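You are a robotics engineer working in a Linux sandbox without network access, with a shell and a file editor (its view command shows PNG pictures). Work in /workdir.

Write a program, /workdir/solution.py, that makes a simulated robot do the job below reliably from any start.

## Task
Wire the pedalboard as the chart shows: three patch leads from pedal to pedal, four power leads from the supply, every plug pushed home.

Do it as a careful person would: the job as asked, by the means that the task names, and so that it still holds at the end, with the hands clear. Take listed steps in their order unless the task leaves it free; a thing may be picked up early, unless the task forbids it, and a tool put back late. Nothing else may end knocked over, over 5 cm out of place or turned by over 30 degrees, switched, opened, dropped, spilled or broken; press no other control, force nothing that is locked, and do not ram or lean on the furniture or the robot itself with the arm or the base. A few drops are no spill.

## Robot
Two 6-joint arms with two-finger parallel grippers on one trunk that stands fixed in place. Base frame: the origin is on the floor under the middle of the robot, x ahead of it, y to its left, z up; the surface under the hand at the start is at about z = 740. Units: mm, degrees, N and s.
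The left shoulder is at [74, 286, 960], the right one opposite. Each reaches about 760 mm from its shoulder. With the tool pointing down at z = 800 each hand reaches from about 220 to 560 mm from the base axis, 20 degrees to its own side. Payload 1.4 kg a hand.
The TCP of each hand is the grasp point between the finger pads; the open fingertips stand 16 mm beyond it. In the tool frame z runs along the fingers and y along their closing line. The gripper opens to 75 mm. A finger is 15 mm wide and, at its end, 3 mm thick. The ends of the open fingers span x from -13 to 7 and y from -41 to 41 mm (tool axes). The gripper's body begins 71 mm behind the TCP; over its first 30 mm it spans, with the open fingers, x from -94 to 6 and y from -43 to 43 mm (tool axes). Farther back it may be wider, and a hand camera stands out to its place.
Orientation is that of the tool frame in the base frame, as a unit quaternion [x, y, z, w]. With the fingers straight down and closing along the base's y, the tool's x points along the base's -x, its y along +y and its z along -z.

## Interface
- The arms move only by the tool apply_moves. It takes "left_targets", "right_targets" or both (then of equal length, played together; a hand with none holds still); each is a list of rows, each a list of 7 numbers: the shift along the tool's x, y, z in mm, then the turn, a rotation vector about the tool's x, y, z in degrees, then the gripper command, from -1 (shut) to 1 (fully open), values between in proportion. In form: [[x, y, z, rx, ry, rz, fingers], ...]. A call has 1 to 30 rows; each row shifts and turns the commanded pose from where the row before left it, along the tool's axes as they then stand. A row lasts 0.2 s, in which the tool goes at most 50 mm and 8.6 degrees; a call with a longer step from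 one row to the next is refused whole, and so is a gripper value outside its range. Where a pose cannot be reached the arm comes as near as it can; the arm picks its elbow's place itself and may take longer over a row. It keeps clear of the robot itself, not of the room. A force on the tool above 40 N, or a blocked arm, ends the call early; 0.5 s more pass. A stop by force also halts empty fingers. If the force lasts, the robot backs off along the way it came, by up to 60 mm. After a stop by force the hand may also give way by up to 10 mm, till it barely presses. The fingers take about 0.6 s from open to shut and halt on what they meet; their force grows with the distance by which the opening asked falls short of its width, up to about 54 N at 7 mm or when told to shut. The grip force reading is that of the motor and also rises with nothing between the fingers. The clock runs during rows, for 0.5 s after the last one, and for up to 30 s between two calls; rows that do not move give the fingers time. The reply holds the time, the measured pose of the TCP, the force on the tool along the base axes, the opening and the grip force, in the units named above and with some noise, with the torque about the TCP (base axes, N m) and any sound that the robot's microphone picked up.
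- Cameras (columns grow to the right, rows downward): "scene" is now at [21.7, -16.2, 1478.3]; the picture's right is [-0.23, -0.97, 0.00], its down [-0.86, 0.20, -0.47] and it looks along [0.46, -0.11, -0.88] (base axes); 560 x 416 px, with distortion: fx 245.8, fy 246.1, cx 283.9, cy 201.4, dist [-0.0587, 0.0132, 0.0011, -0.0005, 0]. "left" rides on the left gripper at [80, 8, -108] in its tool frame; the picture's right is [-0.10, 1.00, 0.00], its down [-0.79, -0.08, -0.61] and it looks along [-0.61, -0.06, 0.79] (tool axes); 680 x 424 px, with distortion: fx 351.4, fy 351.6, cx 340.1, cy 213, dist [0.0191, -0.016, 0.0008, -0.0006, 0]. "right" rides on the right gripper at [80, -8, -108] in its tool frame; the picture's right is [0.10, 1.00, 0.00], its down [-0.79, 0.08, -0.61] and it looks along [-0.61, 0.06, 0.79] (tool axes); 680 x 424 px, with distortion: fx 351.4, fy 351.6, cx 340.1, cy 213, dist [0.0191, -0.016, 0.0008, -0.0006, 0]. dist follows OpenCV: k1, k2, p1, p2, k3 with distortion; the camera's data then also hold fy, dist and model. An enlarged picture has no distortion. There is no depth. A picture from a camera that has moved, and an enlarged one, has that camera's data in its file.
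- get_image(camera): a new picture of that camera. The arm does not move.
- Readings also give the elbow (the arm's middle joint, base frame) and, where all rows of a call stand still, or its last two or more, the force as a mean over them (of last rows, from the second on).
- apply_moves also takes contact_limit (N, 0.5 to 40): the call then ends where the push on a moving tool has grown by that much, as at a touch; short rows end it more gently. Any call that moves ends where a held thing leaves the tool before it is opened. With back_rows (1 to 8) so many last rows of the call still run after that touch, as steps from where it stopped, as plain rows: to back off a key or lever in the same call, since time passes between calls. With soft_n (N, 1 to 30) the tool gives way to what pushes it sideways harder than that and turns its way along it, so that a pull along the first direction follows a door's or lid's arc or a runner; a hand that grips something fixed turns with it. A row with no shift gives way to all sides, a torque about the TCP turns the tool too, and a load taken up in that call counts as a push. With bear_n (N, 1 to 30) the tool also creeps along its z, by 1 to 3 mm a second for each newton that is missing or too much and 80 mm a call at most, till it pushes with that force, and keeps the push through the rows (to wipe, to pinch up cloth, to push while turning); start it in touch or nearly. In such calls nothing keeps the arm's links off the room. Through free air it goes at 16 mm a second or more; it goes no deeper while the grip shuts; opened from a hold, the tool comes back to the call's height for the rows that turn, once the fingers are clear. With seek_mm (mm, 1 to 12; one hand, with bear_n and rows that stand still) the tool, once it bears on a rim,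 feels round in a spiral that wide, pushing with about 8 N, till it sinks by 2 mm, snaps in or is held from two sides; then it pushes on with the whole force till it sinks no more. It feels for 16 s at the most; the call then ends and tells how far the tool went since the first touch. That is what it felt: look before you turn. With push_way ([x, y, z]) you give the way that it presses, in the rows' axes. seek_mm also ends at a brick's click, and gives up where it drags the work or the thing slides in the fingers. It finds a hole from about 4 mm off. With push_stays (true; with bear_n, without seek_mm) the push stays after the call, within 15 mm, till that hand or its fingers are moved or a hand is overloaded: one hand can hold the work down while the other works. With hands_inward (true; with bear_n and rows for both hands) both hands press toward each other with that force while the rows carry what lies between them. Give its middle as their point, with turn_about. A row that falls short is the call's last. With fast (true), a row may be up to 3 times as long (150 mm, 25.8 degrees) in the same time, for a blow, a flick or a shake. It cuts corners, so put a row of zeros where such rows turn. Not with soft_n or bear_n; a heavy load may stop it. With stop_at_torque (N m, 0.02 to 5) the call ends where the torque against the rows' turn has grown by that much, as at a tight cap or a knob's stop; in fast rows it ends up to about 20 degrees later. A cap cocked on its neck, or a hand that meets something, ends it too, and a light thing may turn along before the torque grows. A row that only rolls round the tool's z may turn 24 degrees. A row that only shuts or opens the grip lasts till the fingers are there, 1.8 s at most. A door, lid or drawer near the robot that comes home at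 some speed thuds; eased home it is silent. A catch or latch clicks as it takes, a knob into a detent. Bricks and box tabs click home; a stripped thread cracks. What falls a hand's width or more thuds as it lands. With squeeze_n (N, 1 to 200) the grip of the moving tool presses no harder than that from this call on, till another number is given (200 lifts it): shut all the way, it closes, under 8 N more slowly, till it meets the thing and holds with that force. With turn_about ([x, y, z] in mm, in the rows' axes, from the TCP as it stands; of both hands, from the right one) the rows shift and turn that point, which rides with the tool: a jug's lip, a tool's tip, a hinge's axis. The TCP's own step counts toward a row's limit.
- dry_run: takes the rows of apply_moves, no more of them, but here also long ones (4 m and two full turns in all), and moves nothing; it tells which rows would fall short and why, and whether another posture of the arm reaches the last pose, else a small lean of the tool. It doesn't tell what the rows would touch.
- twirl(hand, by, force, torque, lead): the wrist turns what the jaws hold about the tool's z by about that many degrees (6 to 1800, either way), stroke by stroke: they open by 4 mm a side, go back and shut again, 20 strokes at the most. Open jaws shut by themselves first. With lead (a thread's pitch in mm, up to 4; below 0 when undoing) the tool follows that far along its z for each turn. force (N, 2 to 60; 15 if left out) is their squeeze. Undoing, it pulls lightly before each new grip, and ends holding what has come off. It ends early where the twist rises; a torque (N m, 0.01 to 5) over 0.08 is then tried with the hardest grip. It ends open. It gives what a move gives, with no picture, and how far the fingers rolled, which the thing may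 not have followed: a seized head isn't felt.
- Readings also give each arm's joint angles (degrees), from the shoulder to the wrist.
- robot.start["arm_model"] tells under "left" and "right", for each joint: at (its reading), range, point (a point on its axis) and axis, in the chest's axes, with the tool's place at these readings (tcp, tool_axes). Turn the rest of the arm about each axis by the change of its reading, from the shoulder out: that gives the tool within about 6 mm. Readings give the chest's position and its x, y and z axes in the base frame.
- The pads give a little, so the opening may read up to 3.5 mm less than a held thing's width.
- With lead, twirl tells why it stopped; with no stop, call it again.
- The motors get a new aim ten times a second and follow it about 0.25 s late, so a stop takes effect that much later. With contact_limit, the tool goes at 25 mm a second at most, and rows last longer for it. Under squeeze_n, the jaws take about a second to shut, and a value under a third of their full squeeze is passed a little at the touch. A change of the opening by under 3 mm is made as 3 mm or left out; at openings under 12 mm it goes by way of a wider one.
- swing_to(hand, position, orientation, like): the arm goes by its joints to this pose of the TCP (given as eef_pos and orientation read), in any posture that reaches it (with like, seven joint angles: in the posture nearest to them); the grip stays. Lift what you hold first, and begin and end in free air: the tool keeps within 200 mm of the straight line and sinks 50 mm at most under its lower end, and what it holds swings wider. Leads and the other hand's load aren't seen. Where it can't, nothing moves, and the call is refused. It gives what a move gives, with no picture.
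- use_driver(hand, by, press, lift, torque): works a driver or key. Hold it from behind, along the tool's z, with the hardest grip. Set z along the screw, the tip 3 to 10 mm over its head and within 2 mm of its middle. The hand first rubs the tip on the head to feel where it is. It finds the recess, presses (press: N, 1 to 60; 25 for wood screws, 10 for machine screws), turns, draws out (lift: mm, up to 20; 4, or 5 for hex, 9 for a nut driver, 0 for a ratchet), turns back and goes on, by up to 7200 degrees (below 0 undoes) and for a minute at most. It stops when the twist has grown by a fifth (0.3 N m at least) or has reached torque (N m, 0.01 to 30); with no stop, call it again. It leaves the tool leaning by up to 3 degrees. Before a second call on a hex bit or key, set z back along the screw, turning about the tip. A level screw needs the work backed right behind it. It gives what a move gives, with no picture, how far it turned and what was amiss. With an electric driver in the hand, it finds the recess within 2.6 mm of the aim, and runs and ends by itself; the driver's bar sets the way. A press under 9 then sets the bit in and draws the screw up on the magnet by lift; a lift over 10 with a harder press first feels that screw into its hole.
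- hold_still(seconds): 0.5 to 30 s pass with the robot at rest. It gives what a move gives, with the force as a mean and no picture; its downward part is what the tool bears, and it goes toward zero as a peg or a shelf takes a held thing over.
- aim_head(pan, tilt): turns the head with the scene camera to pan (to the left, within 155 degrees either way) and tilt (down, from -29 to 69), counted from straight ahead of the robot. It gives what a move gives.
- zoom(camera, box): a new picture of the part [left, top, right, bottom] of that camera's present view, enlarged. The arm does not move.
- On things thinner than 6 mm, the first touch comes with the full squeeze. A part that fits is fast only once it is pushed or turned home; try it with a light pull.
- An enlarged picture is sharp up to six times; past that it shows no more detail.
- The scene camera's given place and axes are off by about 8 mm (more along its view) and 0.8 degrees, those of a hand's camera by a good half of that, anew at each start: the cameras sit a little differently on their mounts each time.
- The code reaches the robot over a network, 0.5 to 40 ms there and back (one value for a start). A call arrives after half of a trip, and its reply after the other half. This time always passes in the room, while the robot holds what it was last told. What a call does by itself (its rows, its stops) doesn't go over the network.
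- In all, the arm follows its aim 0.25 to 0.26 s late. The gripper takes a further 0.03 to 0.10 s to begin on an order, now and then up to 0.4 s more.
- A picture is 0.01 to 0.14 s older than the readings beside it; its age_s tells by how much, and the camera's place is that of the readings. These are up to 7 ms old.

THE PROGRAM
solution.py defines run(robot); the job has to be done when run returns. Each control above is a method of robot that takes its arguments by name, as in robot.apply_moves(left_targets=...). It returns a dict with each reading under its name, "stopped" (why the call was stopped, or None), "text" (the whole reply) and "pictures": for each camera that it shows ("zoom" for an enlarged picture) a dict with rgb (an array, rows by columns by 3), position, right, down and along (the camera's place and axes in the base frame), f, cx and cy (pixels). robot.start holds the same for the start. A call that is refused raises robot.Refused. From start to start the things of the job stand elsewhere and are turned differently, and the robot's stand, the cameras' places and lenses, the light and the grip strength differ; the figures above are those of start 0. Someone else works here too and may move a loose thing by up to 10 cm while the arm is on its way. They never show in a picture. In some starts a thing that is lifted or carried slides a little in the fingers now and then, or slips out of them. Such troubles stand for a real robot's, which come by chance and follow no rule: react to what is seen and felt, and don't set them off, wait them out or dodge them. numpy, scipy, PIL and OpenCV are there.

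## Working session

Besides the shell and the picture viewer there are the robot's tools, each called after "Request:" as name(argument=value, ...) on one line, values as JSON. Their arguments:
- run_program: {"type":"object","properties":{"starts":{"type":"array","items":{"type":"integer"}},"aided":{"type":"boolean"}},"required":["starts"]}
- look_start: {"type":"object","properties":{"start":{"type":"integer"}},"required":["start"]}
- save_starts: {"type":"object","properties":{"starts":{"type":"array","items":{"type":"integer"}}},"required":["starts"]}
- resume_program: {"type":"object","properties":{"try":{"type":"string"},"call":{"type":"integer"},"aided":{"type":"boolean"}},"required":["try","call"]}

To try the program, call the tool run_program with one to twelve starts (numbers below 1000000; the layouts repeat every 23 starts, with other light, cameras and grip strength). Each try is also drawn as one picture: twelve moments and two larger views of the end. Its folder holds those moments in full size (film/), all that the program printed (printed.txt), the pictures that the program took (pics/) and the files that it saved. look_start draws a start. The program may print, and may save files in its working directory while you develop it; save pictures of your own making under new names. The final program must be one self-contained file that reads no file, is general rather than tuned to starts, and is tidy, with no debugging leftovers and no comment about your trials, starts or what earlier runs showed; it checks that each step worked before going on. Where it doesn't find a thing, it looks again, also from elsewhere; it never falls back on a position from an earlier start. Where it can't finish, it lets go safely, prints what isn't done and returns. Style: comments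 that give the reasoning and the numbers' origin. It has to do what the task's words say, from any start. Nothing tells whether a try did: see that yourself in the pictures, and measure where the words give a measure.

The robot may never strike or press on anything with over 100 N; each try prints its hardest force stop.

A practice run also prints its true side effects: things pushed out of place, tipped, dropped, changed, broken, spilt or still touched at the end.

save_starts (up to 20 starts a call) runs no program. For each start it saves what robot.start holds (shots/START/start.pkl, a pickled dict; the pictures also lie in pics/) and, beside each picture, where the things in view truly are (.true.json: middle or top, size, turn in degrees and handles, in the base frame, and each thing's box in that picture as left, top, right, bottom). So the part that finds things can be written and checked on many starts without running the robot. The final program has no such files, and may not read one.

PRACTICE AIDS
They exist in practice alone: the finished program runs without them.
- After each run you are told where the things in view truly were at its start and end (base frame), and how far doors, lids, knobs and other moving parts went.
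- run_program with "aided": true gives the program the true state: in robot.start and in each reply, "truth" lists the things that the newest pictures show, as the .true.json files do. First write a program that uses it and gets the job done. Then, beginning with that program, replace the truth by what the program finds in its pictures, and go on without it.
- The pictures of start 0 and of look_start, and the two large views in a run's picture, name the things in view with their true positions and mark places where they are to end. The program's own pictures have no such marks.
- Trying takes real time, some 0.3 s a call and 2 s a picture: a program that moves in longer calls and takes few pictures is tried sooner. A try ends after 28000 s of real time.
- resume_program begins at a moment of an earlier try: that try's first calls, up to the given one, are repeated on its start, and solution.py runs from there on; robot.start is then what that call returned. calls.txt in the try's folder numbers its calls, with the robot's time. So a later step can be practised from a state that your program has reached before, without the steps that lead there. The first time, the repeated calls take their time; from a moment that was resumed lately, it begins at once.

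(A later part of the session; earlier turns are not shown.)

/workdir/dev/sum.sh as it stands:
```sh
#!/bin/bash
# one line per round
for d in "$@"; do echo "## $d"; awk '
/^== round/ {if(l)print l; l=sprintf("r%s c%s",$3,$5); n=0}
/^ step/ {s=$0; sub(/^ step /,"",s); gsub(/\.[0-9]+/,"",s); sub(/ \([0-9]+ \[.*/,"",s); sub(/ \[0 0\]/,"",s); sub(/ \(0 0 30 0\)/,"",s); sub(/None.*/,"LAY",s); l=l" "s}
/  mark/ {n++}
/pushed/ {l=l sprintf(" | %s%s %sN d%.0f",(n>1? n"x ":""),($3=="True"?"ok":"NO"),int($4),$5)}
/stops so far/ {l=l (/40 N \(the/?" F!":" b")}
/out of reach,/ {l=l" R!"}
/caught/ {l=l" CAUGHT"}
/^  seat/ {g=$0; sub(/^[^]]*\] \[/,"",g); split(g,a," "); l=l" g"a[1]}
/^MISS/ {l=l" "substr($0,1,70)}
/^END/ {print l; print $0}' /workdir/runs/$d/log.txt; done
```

Request:
run_program(starts=[207,208,209,210,211,212,213,214,215,216,217,218])

```text
start 207: the program ran to its end; ended at 1253 s after 856 calls; force stops 1, the hardest at 40 N; side effects: none; picture: runs/053_start207/film.png
truly, at the start (base frame, mm): orange patch lead middle [298.0, 83.0, 743.0]; orange patch plug middle [319.0, 184.0, 746.0], turned -54.0 degrees; orange patch plug middle [281.0, -19.0, 747.0], turned 136.0 degrees; orange patch lead middle [313.0, -253.0, 743.0]; orange patch plug middle [321.0, -151.0, 746.0], turned -164.0 degrees; orange patch plug middle [305.0, -356.0, 746.0], turned -164.0 degrees; blue patch lead middle [276.0, 11.0, 743.0]; blue patch plug middle [274.0, 193.0, 746.0], turned 168.0 degrees; blue patch plug middle [278.0, -166.0, 746.0], turned -165.0 degrees; black power lead middle [357.0, 87.0, 742.0]; black power plug middle [372.0, 238.0, 745.0], turned -176.0 degrees; black power plug middle [340.0, -64.0, 745.0], turned -176.0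 degrees; white power lead middle [441.0, -301.0, 742.0]; white power plug middle [442.0, -192.0, 745.0], turned -168.0 degrees; white power plug middle [440.0, -410.0, 745.0], turned -169.0 degrees; white power lead middle [459.0, 19.0, 742.0]
truly, at the end (base frame, mm): orange patch lead middle [435.0, 76.0, 775.0]; orange patch plug middle [498.0, 96.0, 781.0], turned 80.0 degrees; orange patch plug middle [500.0, 52.0, 781.0], turned -87.0 degrees; orange patch lead middle [457.0, -300.0, 775.0]; orange patch plug middle [519.0, -283.0, 781.0], turned -83.0 degrees; orange patch plug middle [522.0, -328.0, 781.0], turned 110.0 degrees; blue patch lead middle [424.0, -114.0, 766.0]; blue patch plug middle [504.0, -10.0, 781.0], turned -78.0 degrees; blue patch plug middle [516.0, -222.0, 781.0], turned -144.0 degrees; black power lead middle [429.0, 32.0, 771.0]; black power plug middle [500.0, -71.0, 781.0], turned 92.0 degrees; black power plug middle [489.0, 126.0, 781.0], turned -148.0 degrees; white power lead middle [445.0, -37.0, 777.0]; white power plug middle [495.0, 20.0, 782.0], turned -97.0 degrees; white power plug middle [502.0, -101.0, 781.0], turned 124.0 degrees; white power lead middle [453.0, -189.0, 776.0]
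All seven leads are in.
calls 856 real 2455

start 208: the program ran to its end; ended at 1064 s after 738 calls; force stops 1, the hardest at 40 N; side effects: none; picture: runs/053_start208/film.png
truly, at the start (base frame, mm): orange patch lead middle [296.0, 222.0, 743.0]; orange patch plug middle [299.0, 325.0, 746.0], turned -161.0 degrees; orange patch plug middle [292.0, 119.0, 746.0], turned -161.0 degrees; orange patch lead middle [312.0, -94.0, 743.0]; orange patch plug middle [326.0, 8.0, 746.0], turned -167.0 degrees; orange patch plug middle [299.0, -197.0, 746.0], turned -167.0 degrees; blue patch lead middle [229.0, -35.0, 743.0]; blue patch plug middle [231.0, 144.0, 746.0], turned -163.0 degrees; blue patch plug middle [227.0, -215.0, 746.0], turned -162.0 degrees; black power lead middle [373.0, 163.0, 742.0]; black power plug middle [381.0, 314.0, 745.0], turned -173.0 degrees; black power plug middle [369.0, 10.0, 745.0], turned -172.0 degrees; white power lead middle [362.0, -176.0, 742.0]; white power plug middle [352.0, -68.0, 745.0], turned -161.0 degrees; white power plug middle [373.0, -285.0, 745.0], turned -163.0 degrees; white power lead middle [409.0, 225.0, 742.0]
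truly, at the end (base frame, mm): orange patch lead middle [396.0, 193.0, 775.0]; orange patch plug middle [458.0, 215.0, 781.0], turned 73.0 degrees; orange patch plug middle [462.0, 171.0, 781.0], turned -91.0 degrees; orange patch lead middle [432.0, -182.0, 775.0]; orange patch plug middle [498.0, -207.0, 781.0], turned -69.0 degrees; orange patch plug middle [494.0, -163.0, 781.0], turned -102.0 degrees; blue patch lead middle [393.0, 5.0, 765.0]; blue patch plug middle [468.0, 110.0, 781.0], turned -84.0 degrees; blue patch plug middle [488.0, -101.0, 781.0], turned -86.0 degrees; black power lead middle [393.0, 150.0, 769.0]; black power plug middle [448.0, 245.0, 781.0], turned -28.0 degrees; black power plug middle [467.0, 48.0, 781.0], turned -86.0 degrees; white power lead middle [424.0, -72.0, 777.0]; white power plug middle [484.0, -133.0, 781.0], turned -5.0 degrees; white power plug middle [472.0, -11.0, 781.0], turned 96.0 degrees; white power lead middle [411.0, 81.0, 779.0]
All seven leads are in.
calls 738 real 2154

start 209: the program ran to its end; ended at 1256 s after 881 calls; force stops 0; side effects: none; picture: runs/053_start209/film.png
truly, at the start (base frame, mm): orange patch lead middle [235.0, 128.0, 743.0]; orange patch plug middle [205.0, 226.0, 746.0], turned -142.0 degrees; orange patch plug middle [266.0, 29.0, 746.0], turned -142.0 degrees; orange patch lead middle [234.0, -231.0, 747.0]; orange patch plug middle [257.0, -131.0, 746.0], turned 168.0 degrees; orange patch plug middle [218.0, -333.0, 747.0], turned -14.0 degrees; blue patch lead middle [237.0, -167.0, 743.0]; blue patch plug middle [217.0, 12.0, 746.0], turned -156.0 degrees; blue patch plug middle [256.0, -346.0, 746.0], turned -158.0 degrees; black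 power lead middle [347.0, -5.0, 742.0]; black power plug middle [327.0, 146.0, 745.0], turned -163.0 degrees; black power plug middle [366.0, -156.0, 745.0], turned -165.0 degrees; white power lead middle [330.0, -181.0, 742.0]; white power plug middle [328.0, -72.0, 745.0], turned -166.0 degrees; white power plug middle [332.0, -290.0, 745.0], turned -167.0 degrees; white power lead middle [371.0, 137.0, 742.0]
truly, at the end (base frame, mm): orange patch lead middle [340.0, 141.0, 766.0]; orange patch plug middle [399.0, 154.0, 781.0], turned -83.0 degrees; orange patch plug middle [398.0, 109.0, 781.0], turned 92.0 degrees; orange patch lead middle [331.0, -242.0, 777.0]; orange patch plug middle [395.0, -226.0, 781.0], turned 89.0 degrees; orange patch plug middle [394.0, -271.0, 781.0], turned 90.0 degrees; blue patch lead middle [313.0, -48.0, 767.0]; blue patch plug middle [398.0, 47.0, 781.0], turned -68.0 degrees; blue patch plug middle [395.0, -164.0, 781.0], turned 177.0 degrees; black power lead middle [328.0, 96.0, 772.0]; black power plug middle [392.0, 184.0, 781.0], turned 27.0 degrees; black power plug middle [390.0, -14.0, 781.0], turned -90.0 degrees; white power lead middle [335.0, -129.0, 773.0]; white power plug middle [388.0, -195.0, 781.0], turned 70.0 degrees; white power plug middle [389.0, -74.0, 781.0], turned 90.0 degrees; white power lead middle [339.0, 17.0, 784.0]
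All seven leads are in.
calls 881 real 2467

start 210: the program ran to its end; ended at 1274 s after 859 calls; force stops 0; side effects: none; picture: runs/053_start210/film.png
truly, at the start (base frame, mm): orange patch lead middle [318.0, 218.0, 745.0]; orange patch plug middle [312.0, 321.0, 747.0], turned -89.0 degrees; orange patch plug middle [322.0, 115.0, 747.0], turned -89.0 degrees; orange patch lead middle [297.0, -98.0, 743.0]; orange patch plug middle [295.0, 5.0, 746.0], turned -158.0 degrees; orange patch plug middle [299.0, -201.0, 746.0], turned -158.0 degrees; blue patch lead middle [235.0, 26.0, 743.0]; blue patch plug middle [229.0, 206.0, 746.0], turned -160.0 degrees; blue patch plug middle [241.0, -154.0, 746.0], turned -159.0 degrees; black power lead middle [313.0, 224.0, 742.0]; black power plug middle [275.0, 368.0, 745.0], turned -156.0 degrees; black power plug middle [357.0, 81.0, 745.0], turned -39.0 degrees; white power lead middle [368.0, -111.0, 742.0]; white power plug middle [352.0, -3.0, 745.0], turned -158.0 degrees; white power plug middle [385.0, -219.0, 745.0], turned -160.0 degrees; white power lead middle [364.0, 284.0, 742.0]
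truly, at the end (base frame, mm): orange patch lead middle [438.0, 246.0, 775.0]; orange patch plug middle [503.0, 255.0, 781.0], turned 72.0 degrees; orange patch plug middle [499.0, 211.0, 781.0], turned -96.0 degrees; orange patch lead middle [402.0, -130.0, 774.0]; orange patch plug middle [466.0, -123.0, 781.0], turned -90.0 degrees; orange patch plug middle [462.0, -167.0, 781.0], turned 96.0 degrees; blue patch lead middle [400.0, 62.0, 767.0]; blue patch plug middle [493.0, 149.0, 781.0], turned -69.0 degrees; blue patch plug middle [473.0, -61.0, 781.0], turned -178.0 degrees; black power lead middle [426.0, 202.0, 773.0]; black power plug middle [480.0, 89.0, 781.0], turned 26.0 degrees; black power plug middle [499.0, 287.0, 781.0], turned 111.0 degrees; white power lead middle [415.0, -21.0, 776.0]; white power plug middle [462.0, -91.0, 781.0], turned 63.0 degrees; white power plug middle [474.0, 30.0, 781.0], turned 85.0 degrees; white power lead middle [431.0, 131.0, 779.0]
Once more, for the pin did not find supply 3
All seven leads are in.
calls 859 real 2568

start 211: the program ran to its end; ended at 1172 s after 772 calls; force stops 1, the hardest at 40 N; side effects: none; picture: runs/053_start211/film.png
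truly, at the start (base frame, mm): orange patch lead middle [277.0, 165.0, 743.0]; orange patch plug middle [281.0, 268.0, 746.0], turned -162.0 degrees; orange patch plug middle [272.0, 63.0, 746.0], turned -162.0 degrees; orange patch lead middle [314.0, -151.0, 743.0]; orange patch plug middle [308.0, -48.0, 746.0], turned -156.0 degrees; orange patch plug middle [320.0, -253.0, 746.0], turned -156.0 degrees; blue patch lead middle [253.0, -1.0, 743.0]; blue patch plug middle [238.0, 179.0, 746.0], turned -157.0 degrees; blue patch plug middle [268.0, -180.0, 746.0], turned -157.0 degrees; black power lead middle [354.0, 119.0, 742.0]; black power plug middle [340.0, 271.0, 745.0], turned -165.0 degrees; black power plug middle [368.0, -32.0, 745.0], turned -163.0 degrees; white power lead middle [405.0, -226.0, 743.0]; white power plug middle [448.0, -126.0, 746.0], turned -114.0 degrees; white power plug middle [361.0, -326.0, 745.0], turned 172.0 degrees; white power lead middle [392.0, 129.0, 744.0]
truly, at the end (base frame, mm): orange patch lead middle [427.0, 184.0, 775.0]; orange patch plug middle [490.0, 203.0, 781.0], turned 79.0 degrees; orange patch plug middle [492.0, 159.0, 781.0], turned -90.0 degrees; orange patch lead middle [443.0, -195.0, 775.0]; orange patch plug middle [506.0, -177.0, 781.0], turned 81.0 degrees; orange patch plug middle [508.0, -221.0, 781.0], turned 104.0 degrees; blue patch lead middle [415.0, -3.0, 765.0]; blue patch plug middle [495.0, 97.0, 781.0], turned -69.0 degrees; blue patch plug middle [504.0, -115.0, 781.0], turned 144.0 degrees; black power lead middle [422.0, 140.0, 772.0]; black power plug middle [482.0, 233.0, 781.0], turned -27.0 degrees; black power plug middle [490.0, 35.0, 781.0], turned -83.0 degrees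; white power lead middle [442.0, -82.0, 775.0]; white power plug middle [493.0, -24.0, 781.0], turned -87.0 degrees; white power plug middle [498.0, -146.0, 781.0], turned 107.0 degrees; white power lead middle [436.0, 71.0, 778.0]
All seven leads are in.
calls 772 real 2372

start 212: the program ran to its end; ended at 1204 s after 797 calls; force stops 2, the hardest at 40 N; side effects: none; picture: runs/053_start212/film.png
truly, at the start (base frame, mm): orange patch lead middle [316.0, 221.0, 743.0]; orange patch plug middle [313.0, 324.0, 746.0], turned -157.0 degrees; orange patch plug middle [320.0, 118.0, 746.0], turned -157.0 degrees; orange patch lead middle [305.0, -167.0, 743.0]; orange patch plug middle [314.0, -64.0, 746.0], turned -164.0 degrees; orange patch plug middle [297.0, -270.0, 746.0], turned -164.0 degrees; blue patch lead middle [265.0, -20.0, 743.0]; blue patch plug middle [271.0, 160.0, 746.0], turned -164.0 degrees; blue patch plug middle [260.0, -199.0, 746.0], turned -163.0 degrees; black power lead middle [395.0, 71.0, 742.0]; black power plug middle [355.0, 218.0, 745.0], turned -155.0 degrees; black power plug middle [435.0, -76.0, 745.0], turned -155.0 degrees; white power lead middle [409.0, -201.0, 743.0]; white power plug middle [359.0, -106.0, 745.0], turned 17.0 degrees; white power plug middle [457.0, -296.0, 745.0], turned -136.0 degrees; white power lead middle [438.0, 231.0, 742.0]
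truly, at the end (base frame, mm): orange patch lead middle [458.0, 237.0, 776.0]; orange patch plug middle [523.0, 249.0, 781.0], turned 67.0 degrees; orange patch plug middle [521.0, 205.0, 781.0], turned -93.0 degrees; orange patch lead middle [439.0, -141.0, 774.0]; orange patch plug middle [503.0, -130.0, 781.0], turned 75.0 degrees; orange patch plug middle [501.0, -174.0, 781.0], turned 95.0 degrees; blue patch lead middle [430.0, 53.0, 765.0]; blue patch plug middle [518.0, 143.0, 781.0], turned -78.0 degrees; blue patch plug middle [507.0, -68.0, 781.0], turned -117.0 degrees; black power lead middle [447.0, 192.0, 775.0]; black power plug middle [517.0, 281.0, 782.0], turned -97.0 degrees; black power plug middle [507.0, 83.0, 781.0], turned -23.0 degrees; white power lead middle [449.0, -28.0, 773.0]; white power plug middle [498.0, -99.0, 781.0], turned 41.0 degrees; white power plug middle [504.0, 23.0, 781.0], turned 88.0 degrees; white power lead middle [457.0, 118.0, 782.0]
All seven leads are in.
calls 797 real 2423

start 213: the program ran to its end; ended at 995 s after 714 calls; force stops 0; side effects: none; picture: runs/053_start213/film.png
truly, at the start (base frame, mm): orange patch lead middle [299.0, 124.0, 743.0]; orange patch plug middle [293.0, 227.0, 746.0], turned -156.0 degrees; orange patch plug middle [305.0, 21.0, 746.0], turned -156.0 degrees; orange patch lead middle [294.0, -198.0, 743.0]; orange patch plug middle [297.0, -95.0, 746.0], turned -161.0 degrees; orange patch plug middle [291.0, -301.0, 746.0], turned -161.0 degrees; blue patch lead middle [247.0, -37.0, 743.0]; blue patch plug middle [241.0, 143.0, 746.0], turned -160.0 degrees; blue patch plug middle [253.0, -216.0, 746.0], turned -159.0 degrees; black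 power lead middle [350.0, 106.0, 742.0]; black power plug middle [349.0, 258.0, 745.0], turned -170.0 degrees; black power plug middle [350.0, -46.0, 745.0], turned -170.0 degrees; white power lead middle [332.0, -218.0, 742.0]; white power plug middle [328.0, -109.0, 745.0], turned -165.0 degrees; white power plug middle [337.0, -327.0, 745.0], turned -166.0 degrees; white power lead middle [434.0, 175.0, 742.0]
truly, at the end (base frame, mm): orange patch lead middle [403.0, 183.0, 775.0]; orange patch plug middle [465.0, 206.0, 781.0], turned 76.0 degrees; orange patch plug middle [470.0, 162.0, 781.0], turned -91.0 degrees; orange patch lead middle [442.0, -194.0, 775.0]; orange patch plug middle [505.0, -172.0, 781.0], turned -84.0 degrees; orange patch plug middle [509.0, -216.0, 781.0], turned 111.0 degrees; blue patch lead middle [403.0, -4.0, 767.0]; blue patch plug middle [476.0, 100.0, 781.0], turned -64.0 degrees; blue patch plug middle [498.0, -110.0, 781.0], turned 134.0 degrees; black power lead middle [400.0, 139.0, 773.0]; black power plug middle [455.0, 236.0, 781.0], turned 51.0 degrees; black power plug middle [475.0, 39.0, 781.0], turned -83.0 degrees; white power lead middle [435.0, -81.0, 774.0]; white power plug middle [481.0, -21.0, 781.0], turned 96.0 degrees; white power lead middle [419.0, 72.0, 777.0]; white power plug middle [466.0, 131.0, 781.0], turned 76.0 degrees
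All seven leads are in.
calls 714 real 2056

start 214: the program ran to its end; ended at 1211 s after 812 calls; force stops 0; side effects: none; picture: runs/053_start214/film.png
truly, at the start (base frame, mm): orange patch lead middle [301.0, 280.0, 743.0]; orange patch plug middle [318.0, 382.0, 746.0], turned -84.0 degrees; orange patch plug middle [283.0, 179.0, 747.0], turned 134.0 degrees; orange patch lead middle [332.0, -20.0, 743.0]; orange patch plug middle [332.0, 83.0, 746.0], turned -160.0 degrees; orange patch plug middle [332.0, -123.0, 746.0], turned -160.0 degrees; blue patch lead middle [262.0, 191.0, 743.0]; blue patch plug middle [246.0, 370.0, 746.0], turned -159.0 degrees; blue patch plug middle [277.0, 12.0, 746.0], turned -157.0 degrees; black power lead middle [436.0, 126.0, 742.0]; black power plug middle [447.0, 278.0, 745.0], turned -174.0 degrees; black power plug middle [425.0, -25.0, 745.0], turned -174.0 degrees; white power lead middle [326.0, -98.0, 744.0]; white power plug middle [363.0, 4.0, 745.0], turned -176.0 degrees; white power plug middle [297.0, -204.0, 745.0], turned -179.0 degrees; white power lead middle [396.0, 276.0, 742.0]
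truly, at the end (base frame, mm): orange patch lead middle [417.0, -66.0, 774.0]; orange patch plug middle [482.0, -56.0, 781.0], turned -84.0 degrees; orange patch plug middle [479.0, -101.0, 781.0], turned 94.0 degrees; orange patch lead middle [444.0, 311.0, 770.0]; orange patch plug middle [507.0, 323.0, 781.0], turned 80.0 degrees; orange patch plug middle [504.0, 279.0, 781.0], turned 89.0 degrees; blue patch lead middle [410.0, 127.0, 767.0]; blue patch plug middle [500.0, 217.0, 781.0], turned -77.0 degrees; blue patch plug middle [486.0, 5.0, 781.0], turned -102.0 degrees; black power lead middle [432.0, 268.0, 770.0]; black power plug middle [489.0, 157.0, 781.0], turned 86.0 degrees; black power plug middle [502.0, 354.0, 781.0], turned 88.0 degrees; white power lead middle [428.0, 44.0, 777.0]; white power plug middle [477.0, -25.0, 781.0], turned -92.0 degrees; white power plug middle [484.0, 96.0, 782.0], turned 79.0 degrees; white power lead middle [439.0, 199.0, 777.0]
Once more, for a finger came down on something
Once more, for out of the right arm's reach
All seven leads are in.
calls 812 real 2440

start 215: the program ran to its end; ended at 1092 s after 767 calls; force stops 0; side effects: none; picture: runs/053_start215/film.png
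truly, at the start (base frame, mm): orange patch lead middle [364.0, 240.0, 743.0]; orange patch plug middle [352.0, 343.0, 746.0], turned -152.0 degrees; orange patch plug middle [377.0, 138.0, 746.0], turned -152.0 degrees; orange patch lead middle [380.0, -82.0, 743.0]; orange patch plug middle [382.0, 21.0, 746.0], turned -160.0 degrees; orange patch plug middle [378.0, -185.0, 746.0], turned -160.0 degrees; blue patch lead middle [290.0, 70.0, 743.0]; blue patch plug middle [298.0, 250.0, 746.0], turned -165.0 degrees; blue patch plug middle [281.0, -109.0, 746.0], turned -164.0 degrees; black power lead middle [436.0, 136.0, 742.0]; black power plug middle [391.0, 282.0, 745.0], turned -153.0 degrees; black power plug middle [479.0, -10.0, 745.0], turned -80.0 degrees; white power lead middle [492.0, -50.0, 746.0]; white power plug middle [493.0, 59.0, 745.0], turned -162.0 degrees; white power plug middle [489.0, -159.0, 745.0], turned 4.0 degrees; white power lead middle [501.0, 269.0, 742.0]
truly, at the end (base frame, mm): orange patch lead middle [487.0, 286.0, 775.0]; orange patch plug middle [552.0, 303.0, 781.0], turned 71.0 degrees; orange patch plug middle [552.0, 259.0, 781.0], turned 143.0 degrees; orange patch lead middle [488.0, -90.0, 775.0]; orange patch plug middle [552.0, -77.0, 781.0], turned 75.0 degrees; orange patch plug middle [552.0, -121.0, 781.0], turned 102.0 degrees; blue patch lead middle [468.0, 101.0, 767.0]; blue patch plug middle [552.0, 197.0, 781.0], turned -73.0 degrees; blue patch plug middle [552.0, -15.0, 781.0], turned -118.0 degrees; black power lead middle [479.0, 243.0, 774.0]; black power plug middle [544.0, 334.0, 781.0], turned -25.0 degrees; black power plug middle [544.0, 136.0, 781.0], turned -92.0 degrees; white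 power lead middle [492.0, 174.0, 777.0]; white power plug middle [545.0, 228.0, 781.0], turned -87.0 degrees; white power plug middle [544.0, 106.0, 781.0], turned -91.0 degrees; white power lead middle [492.0, 22.0, 778.0]
All seven leads are in.
calls 767 real 2163

start 216: the program ran to its end; ended at 1211 s after 830 calls; force stops 0; side effects: none; picture: runs/053_start216/film.png
truly, at the start (base frame, mm): orange patch lead middle [326.0, 320.0, 743.0]; orange patch plug middle [296.0, 419.0, 746.0], turned -142.0 degrees; orange patch plug middle [357.0, 222.0, 746.0], turned -142.0 degrees; orange patch lead middle [331.0, -57.0, 743.0]; orange patch plug middle [347.0, 45.0, 746.0], turned -168.0 degrees; orange patch plug middle [315.0, -158.0, 746.0], turned -168.0 degrees; blue patch lead middle [284.0, 149.0, 743.0]; blue patch plug middle [280.0, 329.0, 746.0], turned -161.0 degrees; blue patch plug middle [288.0, -31.0, 746.0], turned -160.0 degrees; black power lead middle [376.0, 268.0, 742.0]; black power plug middle [379.0, 420.0, 745.0], turned -171.0 degrees; black power plug middle [373.0, 116.0, 745.0], turned -171.0 degrees; white power lead middle [394.0, -58.0, 742.0]; white power plug middle [392.0, 51.0, 745.0], turned -165.0 degrees; white power plug middle [397.0, -166.0, 745.0], turned -167.0 degrees; white power lead middle [436.0, 215.0, 742.0]
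truly, at the end (base frame, mm): orange patch lead middle [454.0, 312.0, 776.0]; orange patch plug middle [516.0, 323.0, 781.0], turned -90.0 degrees; orange patch plug middle [517.0, 279.0, 781.0], turned 97.0 degrees; orange patch lead middle [454.0, -71.0, 774.0]; orange patch plug middle [517.0, -57.0, 781.0], turned 76.0 degrees; orange patch plug middle [518.0, -101.0, 781.0], turned 102.0 degrees; blue patch lead middle [433.0, 120.0, 766.0]; blue patch plug middle [517.0, 217.0, 781.0], turned -68.0 degrees; blue patch plug middle [517.0, 5.0, 781.0], turned 143.0 degrees; black power lead middle [445.0, -24.0, 775.0]; black power plug middle [510.0, 66.0, 781.0], turned 61.0 degrees; black power plug middle [510.0, -132.0, 781.0], turned -86.0 degrees; white power lead middle [458.0, 41.0, 775.0]; white power plug middle [510.0, -26.0, 781.0], turned -65.0 degrees; white power plug middle [510.0, 96.0, 781.0], turned 106.0 degrees; white power lead middle [458.0, 195.0, 779.0]
Once more, for out of the right arm's reach
All seven leads are in.
calls 830 real 2417

start 217: the program ran to its end; ended at 1162 s after 808 calls; force stops 0; side effects: none; picture: runs/053_start217/film.png
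truly, at the start (base frame, mm): orange patch lead middle [315.0, 180.0, 745.0]; orange patch plug middle [317.0, 283.0, 746.0], turned -11.0 degrees; orange patch plug middle [314.0, 77.0, 747.0], turned -133.0 degrees; orange patch lead middle [277.0, -186.0, 749.0]; orange patch plug middle [244.0, -89.0, 746.0], turned -141.0 degrees; orange patch plug middle [310.0, -284.0, 746.0], turned -65.0 degrees; blue patch lead middle [272.0, -11.0, 743.0]; blue patch plug middle [271.0, 169.0, 746.0], turned -162.0 degrees; blue patch plug middle [273.0, -191.0, 746.0], turned -152.0 degrees; black power lead middle [331.0, 101.0, 742.0]; black power plug middle [348.0, 252.0, 745.0], turned -47.0 degrees; black power plug middle [313.0, -50.0, 745.0], turned -175.0 degrees; white power lead middle [338.0, -251.0, 742.0]; white power plug middle [333.0, -142.0, 745.0], turned -164.0 degrees; white power plug middle [343.0, -359.0, 745.0], turned -166.0 degrees; white power lead middle [370.0, 133.0, 742.0]
truly, at the end (base frame, mm): orange patch lead middle [427.0, 161.0, 775.0]; orange patch plug middle [493.0, 172.0, 781.0], turned 75.0 degrees; orange patch plug middle [489.0, 128.0, 781.0], turned -98.0 degrees; orange patch lead middle [395.0, -215.0, 783.0]; orange patch plug middle [459.0, -207.0, 781.0], turned -96.0 degrees; orange patch plug middle [456.0, -251.0, 781.0], turned -111.0 degrees; blue patch lead middle [391.0, -23.0, 766.0]; blue patch plug middle [483.0, 66.0, 781.0], turned -64.0 degrees; blue patch plug middle [465.0, -145.0, 781.0], turned 161.0 degrees; black power lead middle [416.0, 119.0, 773.0]; black power plug middle [488.0, 203.0, 781.0], turned -61.0 degrees; black power plug middle [470.0, 6.0, 781.0], turned -95.0 degrees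; white power lead middle [408.0, -104.0, 774.0]; white power plug middle [455.0, -175.0, 781.0], turned 30.0 degrees; white power plug middle [465.0, -54.0, 781.0], turned 86.0 degrees; white power lead middle [422.0, 47.0, 779.0]
All seven leads are in.
calls 808 real 2320

start 218: the program ran to its end; ended at 1875 s after 1218 calls; force stops 1, the hardest at 40 N; side effects: none; picture: runs/053_start218/film.png
truly, at the start (base frame, mm): orange patch lead middle [364.0, 171.0, 745.0]; orange patch plug middle [336.0, 270.0, 746.0], turned 8.0 degrees; orange patch plug middle [394.0, 72.0, 747.0], turned -123.0 degrees; orange patch lead middle [360.0, -116.0, 743.0]; orange patch plug middle [352.0, -14.0, 746.0], turned -155.0 degrees; orange patch plug middle [367.0, -219.0, 746.0], turned -155.0 degrees; blue patch lead middle [294.0, -38.0, 743.0]; blue patch plug middle [295.0, 141.0, 746.0], turned -162.0 degrees; blue patch plug middle [293.0, -218.0, 746.0], turned -162.0 degrees; black power lead middle [395.0, 96.0, 742.0]; black power plug middle [403.0, 247.0, 745.0], turned -173.0 degrees; black power plug middle [386.0, -56.0, 745.0], turned -175.0 degrees; white power lead middle [402.0, -240.0, 742.0]; white power plug middle [411.0, -131.0, 745.0], turned -172.0 degrees; white power plug middle [393.0, -348.0, 745.0], turned -173.0 degrees; white power lead middle [491.0, 179.0, 742.0]
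truly, at the end (base frame, mm): orange patch lead middle [443.0, 110.0, 775.0]; orange patch plug middle [502.0, 129.0, 781.0], turned -81.0 degrees; orange patch plug middle [509.0, 85.0, 781.0], turned 107.0 degrees; orange patch lead middle [500.0, -270.0, 774.0]; orange patch plug middle [561.0, -246.0, 781.0], turned -77.0 degrees; orange patch plug middle [567.0, -290.0, 781.0], turned 108.0 degrees; blue patch lead middle [474.0, -74.0, 765.0]; blue patch plug middle [519.0, 24.0, 781.0], turned -75.0 degrees; blue patch plug middle [551.0, -185.0, 781.0], turned 116.0 degrees; black power lead middle [441.0, 58.0, 775.0]; black power plug middle [521.0, -37.0, 781.0], turned -82.0 degrees; black power plug middle [490.0, 158.0, 782.0], turned 97.0 degrees; white power lead middle [486.0, -160.0, 774.0]; white power plug middle [549.0, -217.0, 781.0], turned 81.0 degrees; white power plug middle [530.0, -97.0, 781.0], turned 99.0 degrees; white power lead middle [469.0, -14.0, 762.0]
Once more, for a finger came down on something
Once more, for a finger came down on something
Once more, for a finger came down on something
Once more, for a finger came down on something
Once more, for a finger came down on something
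Once more, for a finger came down on something
Once more, for a finger came down on something
Once more, for the fingers closed at 0.0 mm, not on the plug alone
Once more, for a finger came down on something
Once more, for a finger came down on something
Once more, for a finger came down on something
Once more, for its cable has caught on something
Once more, for a finger came down on something
Once more, for it no longer lies where it was seen
Once more, for it no longer lies where it was seen
Once more, for a finger came down on something
Once more, for out of the right arm's reach
All seven leads are in.
calls 1218 real 3461
```

```bash
cd /workdir/dev && ls ../runs | tail -14; for s in 207 208 209 210 211 212; do ./sum.sh 053_start$s; done
```

```text
051_start37
052_start37
053_start207
053_start208
053_start209
053_start210
053_start211
053_start212
053_start213
053_start214
053_start215
053_start216
053_start217
053_start218
## 053_start207
r1 c27 11 orange [-179 299] 74 left (0 0 20 0) DRIVE OUT | ok 15N d32 g0.1
r2 c71 0 orange [-186 173] -158 left (0 0 20 0) PHASE IN  | ok 13N d33 g0.1
r3 c117 10 blue [-234 -29] -91 right (16 0 20 0) DELAY IN | ok 15N d33 g-0.0
r4 c160 2 blue [-224 128] 112 right PHASE OUT  | NO 12N d23 g-9.9
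r5 c207 g-9.9 | ok 18N d31 g0.3
r6 c230 11 orange [-216 -221] -96 right REVERB IN | ok 10N d33 g-0.0
r7 c275 7 orange [-186 -166] 152 right (180 0 30 0) LAY
r8 c296 3 orange [-148 -113] 117 right (0 0 20 2) DELAY OUT  | ok 10N d34 g-0.0
r9 c344 2 black [-124 -110] -92 right REVERB 9V | ok 13N d9 g0.4
r10 c396 0 black [-171 -96] 65 right supply 4  | ok 13N d10 g0.1
r11 c436 5 white [-56 28] -96 right (16 0 30 0) DELAY 9V b b | NO 25N d9 g-1.7
r12 c491 g-1.7 | ok 10N d10 g-0.3
r13 c511 0 white [-167 -29] 108 right supply 3  | NO 23N d9 g-4.3
r14 c557 g-3.3 | ok 10N d12 g-0.5
r15 c579 g-0.2
r16 c585 7 black [-169 60] -98 left DRIVE 9V F! | ok 13N d11 g0.1
r17 c639 2 black [-188 90] -80 left supply 1  | ok 13N d9 g0.2
r18 c678 15 white [-89 -291] -92 right LAY
r19 c695 17 white [-128 -294] -92 right LAY
r20 c712 17 white [-175 -294] -93 right supply 2 | ok 15N d10 g0.1
r21 c761 5 white [-194 91] 128 right PHASE 9V  | NO 12N d8 g-3.0
r22 c801 g-2.3 | ok 10N d10 g0.1
r23 c822 g0.3 g0.3 g0.1 g0.2 g0.3 g0.4 g0.1 g0.2 g0.1 g0.3 g0.0 g0.2 g0.2 g-0.2
r24 c856
END calls 856 t 1253.40 real 2454.79 cpu 98.69
## 053_start208
r1 c27 15 blue [-271 -185] -95 right (0 -25 20 0) DELAY IN | ok 18N d30 g-0.5
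r2 c77 3 blue [-226 117] 100 right PHASE OUT  | ok 12N d32 g0.2
r3 c122 11 orange [-151 327] 81 left (0 0 30 2) DRIVE OUT | ok 15N d32 g0.1
r4 c168 2 orange [-187 174] -157 left (16 0 20 0) PHASE IN  | ok 10N d33 g0.3
r5 c212 14 orange [-156 7] 76 right [-5 8] REVERB IN | ok 13N d31 g0.1
r6 c262 8 orange [-190 -240] -168 right (180 0 20 0) LAY
r7 c288 1 orange [-163 -127] 131 right (0 0 20 2) DELAY OUT  | ok 15N d32 g-0.4
r8 c340 4 black [-90 -248] -96 right supply 4 | ok 10N d11 g0.1
r9 c389 0 black [-148 -206] -62 right REVERB 9V  | ok 13N d11 g-0.1
r10 c431 4 white [-134 -61] 88 right DELAY 9V | ok 10N d7 g-0.4
r11 c476 0 white [-163 -42] 99 right supply 3  | ok 10N d9 g0.3
r12 c519 7 black [-70 319] 80 left DRIVE 9V | ok 15N d11 g-0.0
r13 c574 0 black [-184 75] -89 left supply 1  F! | ok 13N d11 g0.0
r14 c616 8 white [-23 333] 75 left (0 15 30 0) PHASE 9V | ok 10N d9 g-0.1
r15 c664 0 white [-183 51] -104 left supply 2  | ok 15N d10 g0.2
r16 c704 g0.1 g0.2 g-0.0 g0.2 g0.1 g0.1 g0.2 g0.1 g0.1 g0.2 g0.2 g-0.0 g0.1 g0.2
r17 c738
END calls 738 t 1063.80 real 2153.86 cpu 84.46
## 053_start209
r1 c27 13 orange [-176 -268] -100 right (0 -15 30 0) REVERB IN | ok 10N d32 g0.1
r2 c73 13 orange [-184 -158] 140 right TUG 51 (180 0 -20 0) LAY
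r3 c92 2 orange [-150 -114] 122 right (0 0 30 2) DELAY OUT  | ok 10N d32 g0.3
r4 c141 13 blue [-182 52] 101 right (0 -15 30 2) PHASE OUT | NO 12N d23 g-10.4
r5 c181 g-9.9 | ok 18N d31 g0.3
r6 c206 5 blue [-171 -139] -94 left (0 -15 30 0) DELAY IN  | NO 12N d23 g-10.2
r7 c255 g-10.3 | ok 18N d30 g0.2
r8 c279 16 orange [-137 95] -71 left (0 0 30 2) [0 10] PHASE IN | ok 10N d32 g0.2
r9 c323 12 orange [-184 220] 154 left (180 0 -20 0) LAY
r10 c344 3 orange [-137 278] 111 right DRIVE OUT  | NO 10N d24 g-9.6
r11 c391 g-9.7 | ok 13N d31 g0.2
r12 c416 1 white [-71 -15] 90 right DELAY 9V | ok 10N d9 g-0.1
r13 c464 0 white [-140 -32] 83 right supply 3  | ok 15N d10 g0.1
r14 c504 9 white [-30 304] 89 left (-16 0 30 0) PHASE 9V | ok 10N d11 g0.1
r15 c551 1 white [-137 112] -60 left supply 2  | 2x ok 18N d11 g-0.1
r16 c610 13 black [-33 -305] -88 right (0 15 30 0) supply 4 | ok 18N d10 g-0.0
r17 c664 10 black [-133 -190] -51 right (-16 0 30 0) [0 30] REVERB 9V  | ok 10N d8 g0.2
r18 c710 20 black [-71 181] 100 left (180 0 30 0) [-50 0] LAY
r19 c732 20 black [-127 186] 97 right [10 -17] LAY
r20 c752 15 black [-121 246] 94 left (-27 0 30 0) [17 10] DRIVE 9V | ok 10N d10 g0.2
r21 c805 7 black [-153 76] -68 left (0 -15 30 0) [0 30] supply 1  | ok 10N d13 g0.2
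r22 c847 g0.2 g0.0 g0.2 g0.1 g0.2 g0.1 g0.3 g0.0 g0.2 g0.4 g0.3 g0.2 g-0.1 g0.1
r23 c881
END calls 881 t 1255.80 real 2466.69 cpu 105.94
## 053_start210
r1 c27 11 blue [-269 126] 97 left (-16 0 20 0) PHASE OUT | ok 15N d33 g0.2
r2 c78 3 blue [-230 -106] -105 left (0 0 30 2) DELAY IN  | NO 12N d25 g-8.7
r3 c120 g-8.1 | ok 15N d31 g0.1
r4 c144 8 orange [-163 -252] -83 right (8 0 20 0) REVERB IN | ok 13N d33 g-0.1
r5 c185 0 orange [-182 -159] 150 right (0 0 20 0) DELAY OUT  | ok 13N d33 g0.2
r6 c235 11 orange [-198 250] 99 left (0 0 30 2) DRIVE OUT | ok 10N d31 g-0.3
r7 c280 8 orange [-182 156] -150 right (180 0 30 0) LAY
r8 c300 15 orange [-162 129] -132 left (8 0 20 2) PHASE IN  | ok 10N d32 g-0.0
r9 c345 3 black [-99 31] 98 right REVERB 9V | ok 15N d11 g0.1
r10 c399 0 black [-180 -103] 69 right supply 4  | ok 15N d10 g-0.2
r11 c439 4 white [-128 -61] 103 right [0 10] DELAY 9V | ok 10N d9 g-0.1
r12 c486 0 white [-185 -43] 122 right supply 3  | NO 28N d6 | 2x NO 28N d9 MISS the pin did not find supply 3
r13 c570 7 white [-186 -47] 110 left (180 0 30 0) LAY
r14 c590 6 white [-201 -60] 126 right supply 3  | ok 10N d12 g0.2
r15 c632 7 white [-148 337] 91 left PHASE 9V | ok 10N d9 g-0.1
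r16 c684 0 white [-187 62] -108 left supply 2  | ok 10N d12 g0.2
r17 c730 11 black [-132 21] -74 left [-26 15] DRIVE 9V | ok 10N d9 g0.3
r18 c781 0 black [-187 84] -84 left supply 1  | ok 10N d12 g0.1
r19 c825 g-0.1 g0.2 g0.4 g-0.1 g0.0 g0.1 g0.2 g0.1 g-0.0 g0.6 g0.4 g0.1 g0.1 g0.2
r20 c859
END calls 859 t 1274.20 real 2568.49 cpu 97.90
## 053_start211
r1 c27 12 blue [-241 -151] -87 right (16 0 20 0) DELAY IN | ok 15N d32 g0.0
r2 c73 3 blue [-248 112] 118 right PHASE OUT  | NO 12N d24 g-9.8
r3 c112 g-8.6 | ok 13N d32 g0.5
r4 c135 9 orange [-209 276] 84 left (0 0 20 0) DRIVE OUT | ok 13N d32 g0.2
r5 c181 2 orange [-185 166] -153 left (16 0 20 0) PHASE IN  | ok 13N d31 g0.5
r6 c225 7 orange [-191 -227] -89 right (0 0 20 0) REVERB IN | ok 18N d34 g-0.2
r7 c270 3 orange [-185 -164] 152 right (-27 0 30 0) DELAY OUT  F! | ok 13N d33 g-1.3
r8 c321 g-1.3 | NO 15N d30 g0.1
r9 c344 3 white [-163 51] -121 left PHASE 9V | ok 10N d8 g-0.4
r10 c391 0 white [-184 51] -107 left supply 2  | ok 18N d9 g-1.9
r11 c432 g-1.5 | NO 15N d10 g-0.4
r12 c453 7 black [-94 -231] -89 right [10 -17] REVERB 9V | ok 18N d12 g0.5
r13 c509 1 black [-173 -103] 67 right [10 0] supply 4  | ok 15N d12 g0.1
r14 c552 7 white [-154 -312] -106 right DELAY 9V | ok 15N d9 g-0.1
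r15 c603 1 white [-167 -39] 104 right [-8 5] supply 3  | ok 13N d9 g-0.0
r16 c644 8 black [-151 286] 90 left DRIVE 9V | ok 10N d9 g0.1
r17 c698 0 black [-181 94] -72 left supply 1  | ok 10N d13 g0.2
r18 c738 g-0.5 g0.4 g0.2 g0.4 g-0.1 g0.2 g0.3 g0.1 g0.1 g0.2 g0.4 g0.2 g0.2 g0.2
r19 c772
END calls 772 t 1171.90 real 2371.73 cpu 79.11
## 053_start212
r1 c27 11 blue [-249 99] 91 left (-16 0 20 0) PHASE OUT | ok 10N d31 g0.1
r2 c68 3 blue [-239 -106] -113 left (0 0 30 2) DELAY IN  | ok 12N d34 g0.4
r3 c111 9 orange [-200 -308] -90 right (0 0 20 0) REVERB IN | ok 10N d32 g0.0
r4 c153 1 orange [-185 -162] 153 right (-8 0 20 0) DELAY OUT  | ok 10N d34 g0.1
r5 c199 10 orange [-216 266] 94 left DRIVE OUT | ok 10N d32 g-0.0
r6 c243 12 orange [-184 163] -151 left (180 0 30 0) LAY
r7 c262 1 orange [-144 113] -120 left (0 0 30 2) PHASE IN  | ok 10N d32 g0.3
r8 c308 5 white [-147 -152] 114 right DELAY 9V F! | ok 18N d10 g0.0
r9 c361 0 white [-179 -51] 114 right supply 3  | NO 23N d10 g-3.1
r10 c407 g-2.6 | ok 13N d11 g0.4
r11 c429 6 white [-98 298] 94 left PHASE 9V F! | ok 13N d9 g0.2
r12 c480 0 white [-153 104] -70 left supply 2  | 2x ok 18N d10 g-0.3
r13 c545 6 black [-92 -336] -88 right REVERB 9V | ok 10N d11 g0.1
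r14 c598 1 black [-181 -122] 69 right supply 4  | NO 23N d10 g-2.6
r15 c641 g-2.5 | ok 18N d11 g0.1
r16 c664 20 black [-74 -118] -70 left [-52 -30] supply 1 | ok 15N d12 g0.2
r17 c723 0 black [-121 220] 57 left DRIVE 9V  | ok 13N d11 g0.3
r18 c763 g0.1 g0.8 g0.2 g0.1 g0.1 g0.1 g0.3 g0.0 g-0.0 g0.7 g0.0 g0.2 g-0.2 g-0.0
r19 c797
END calls 797 t 1203.60 real 2422.78 cpu 89.12
```

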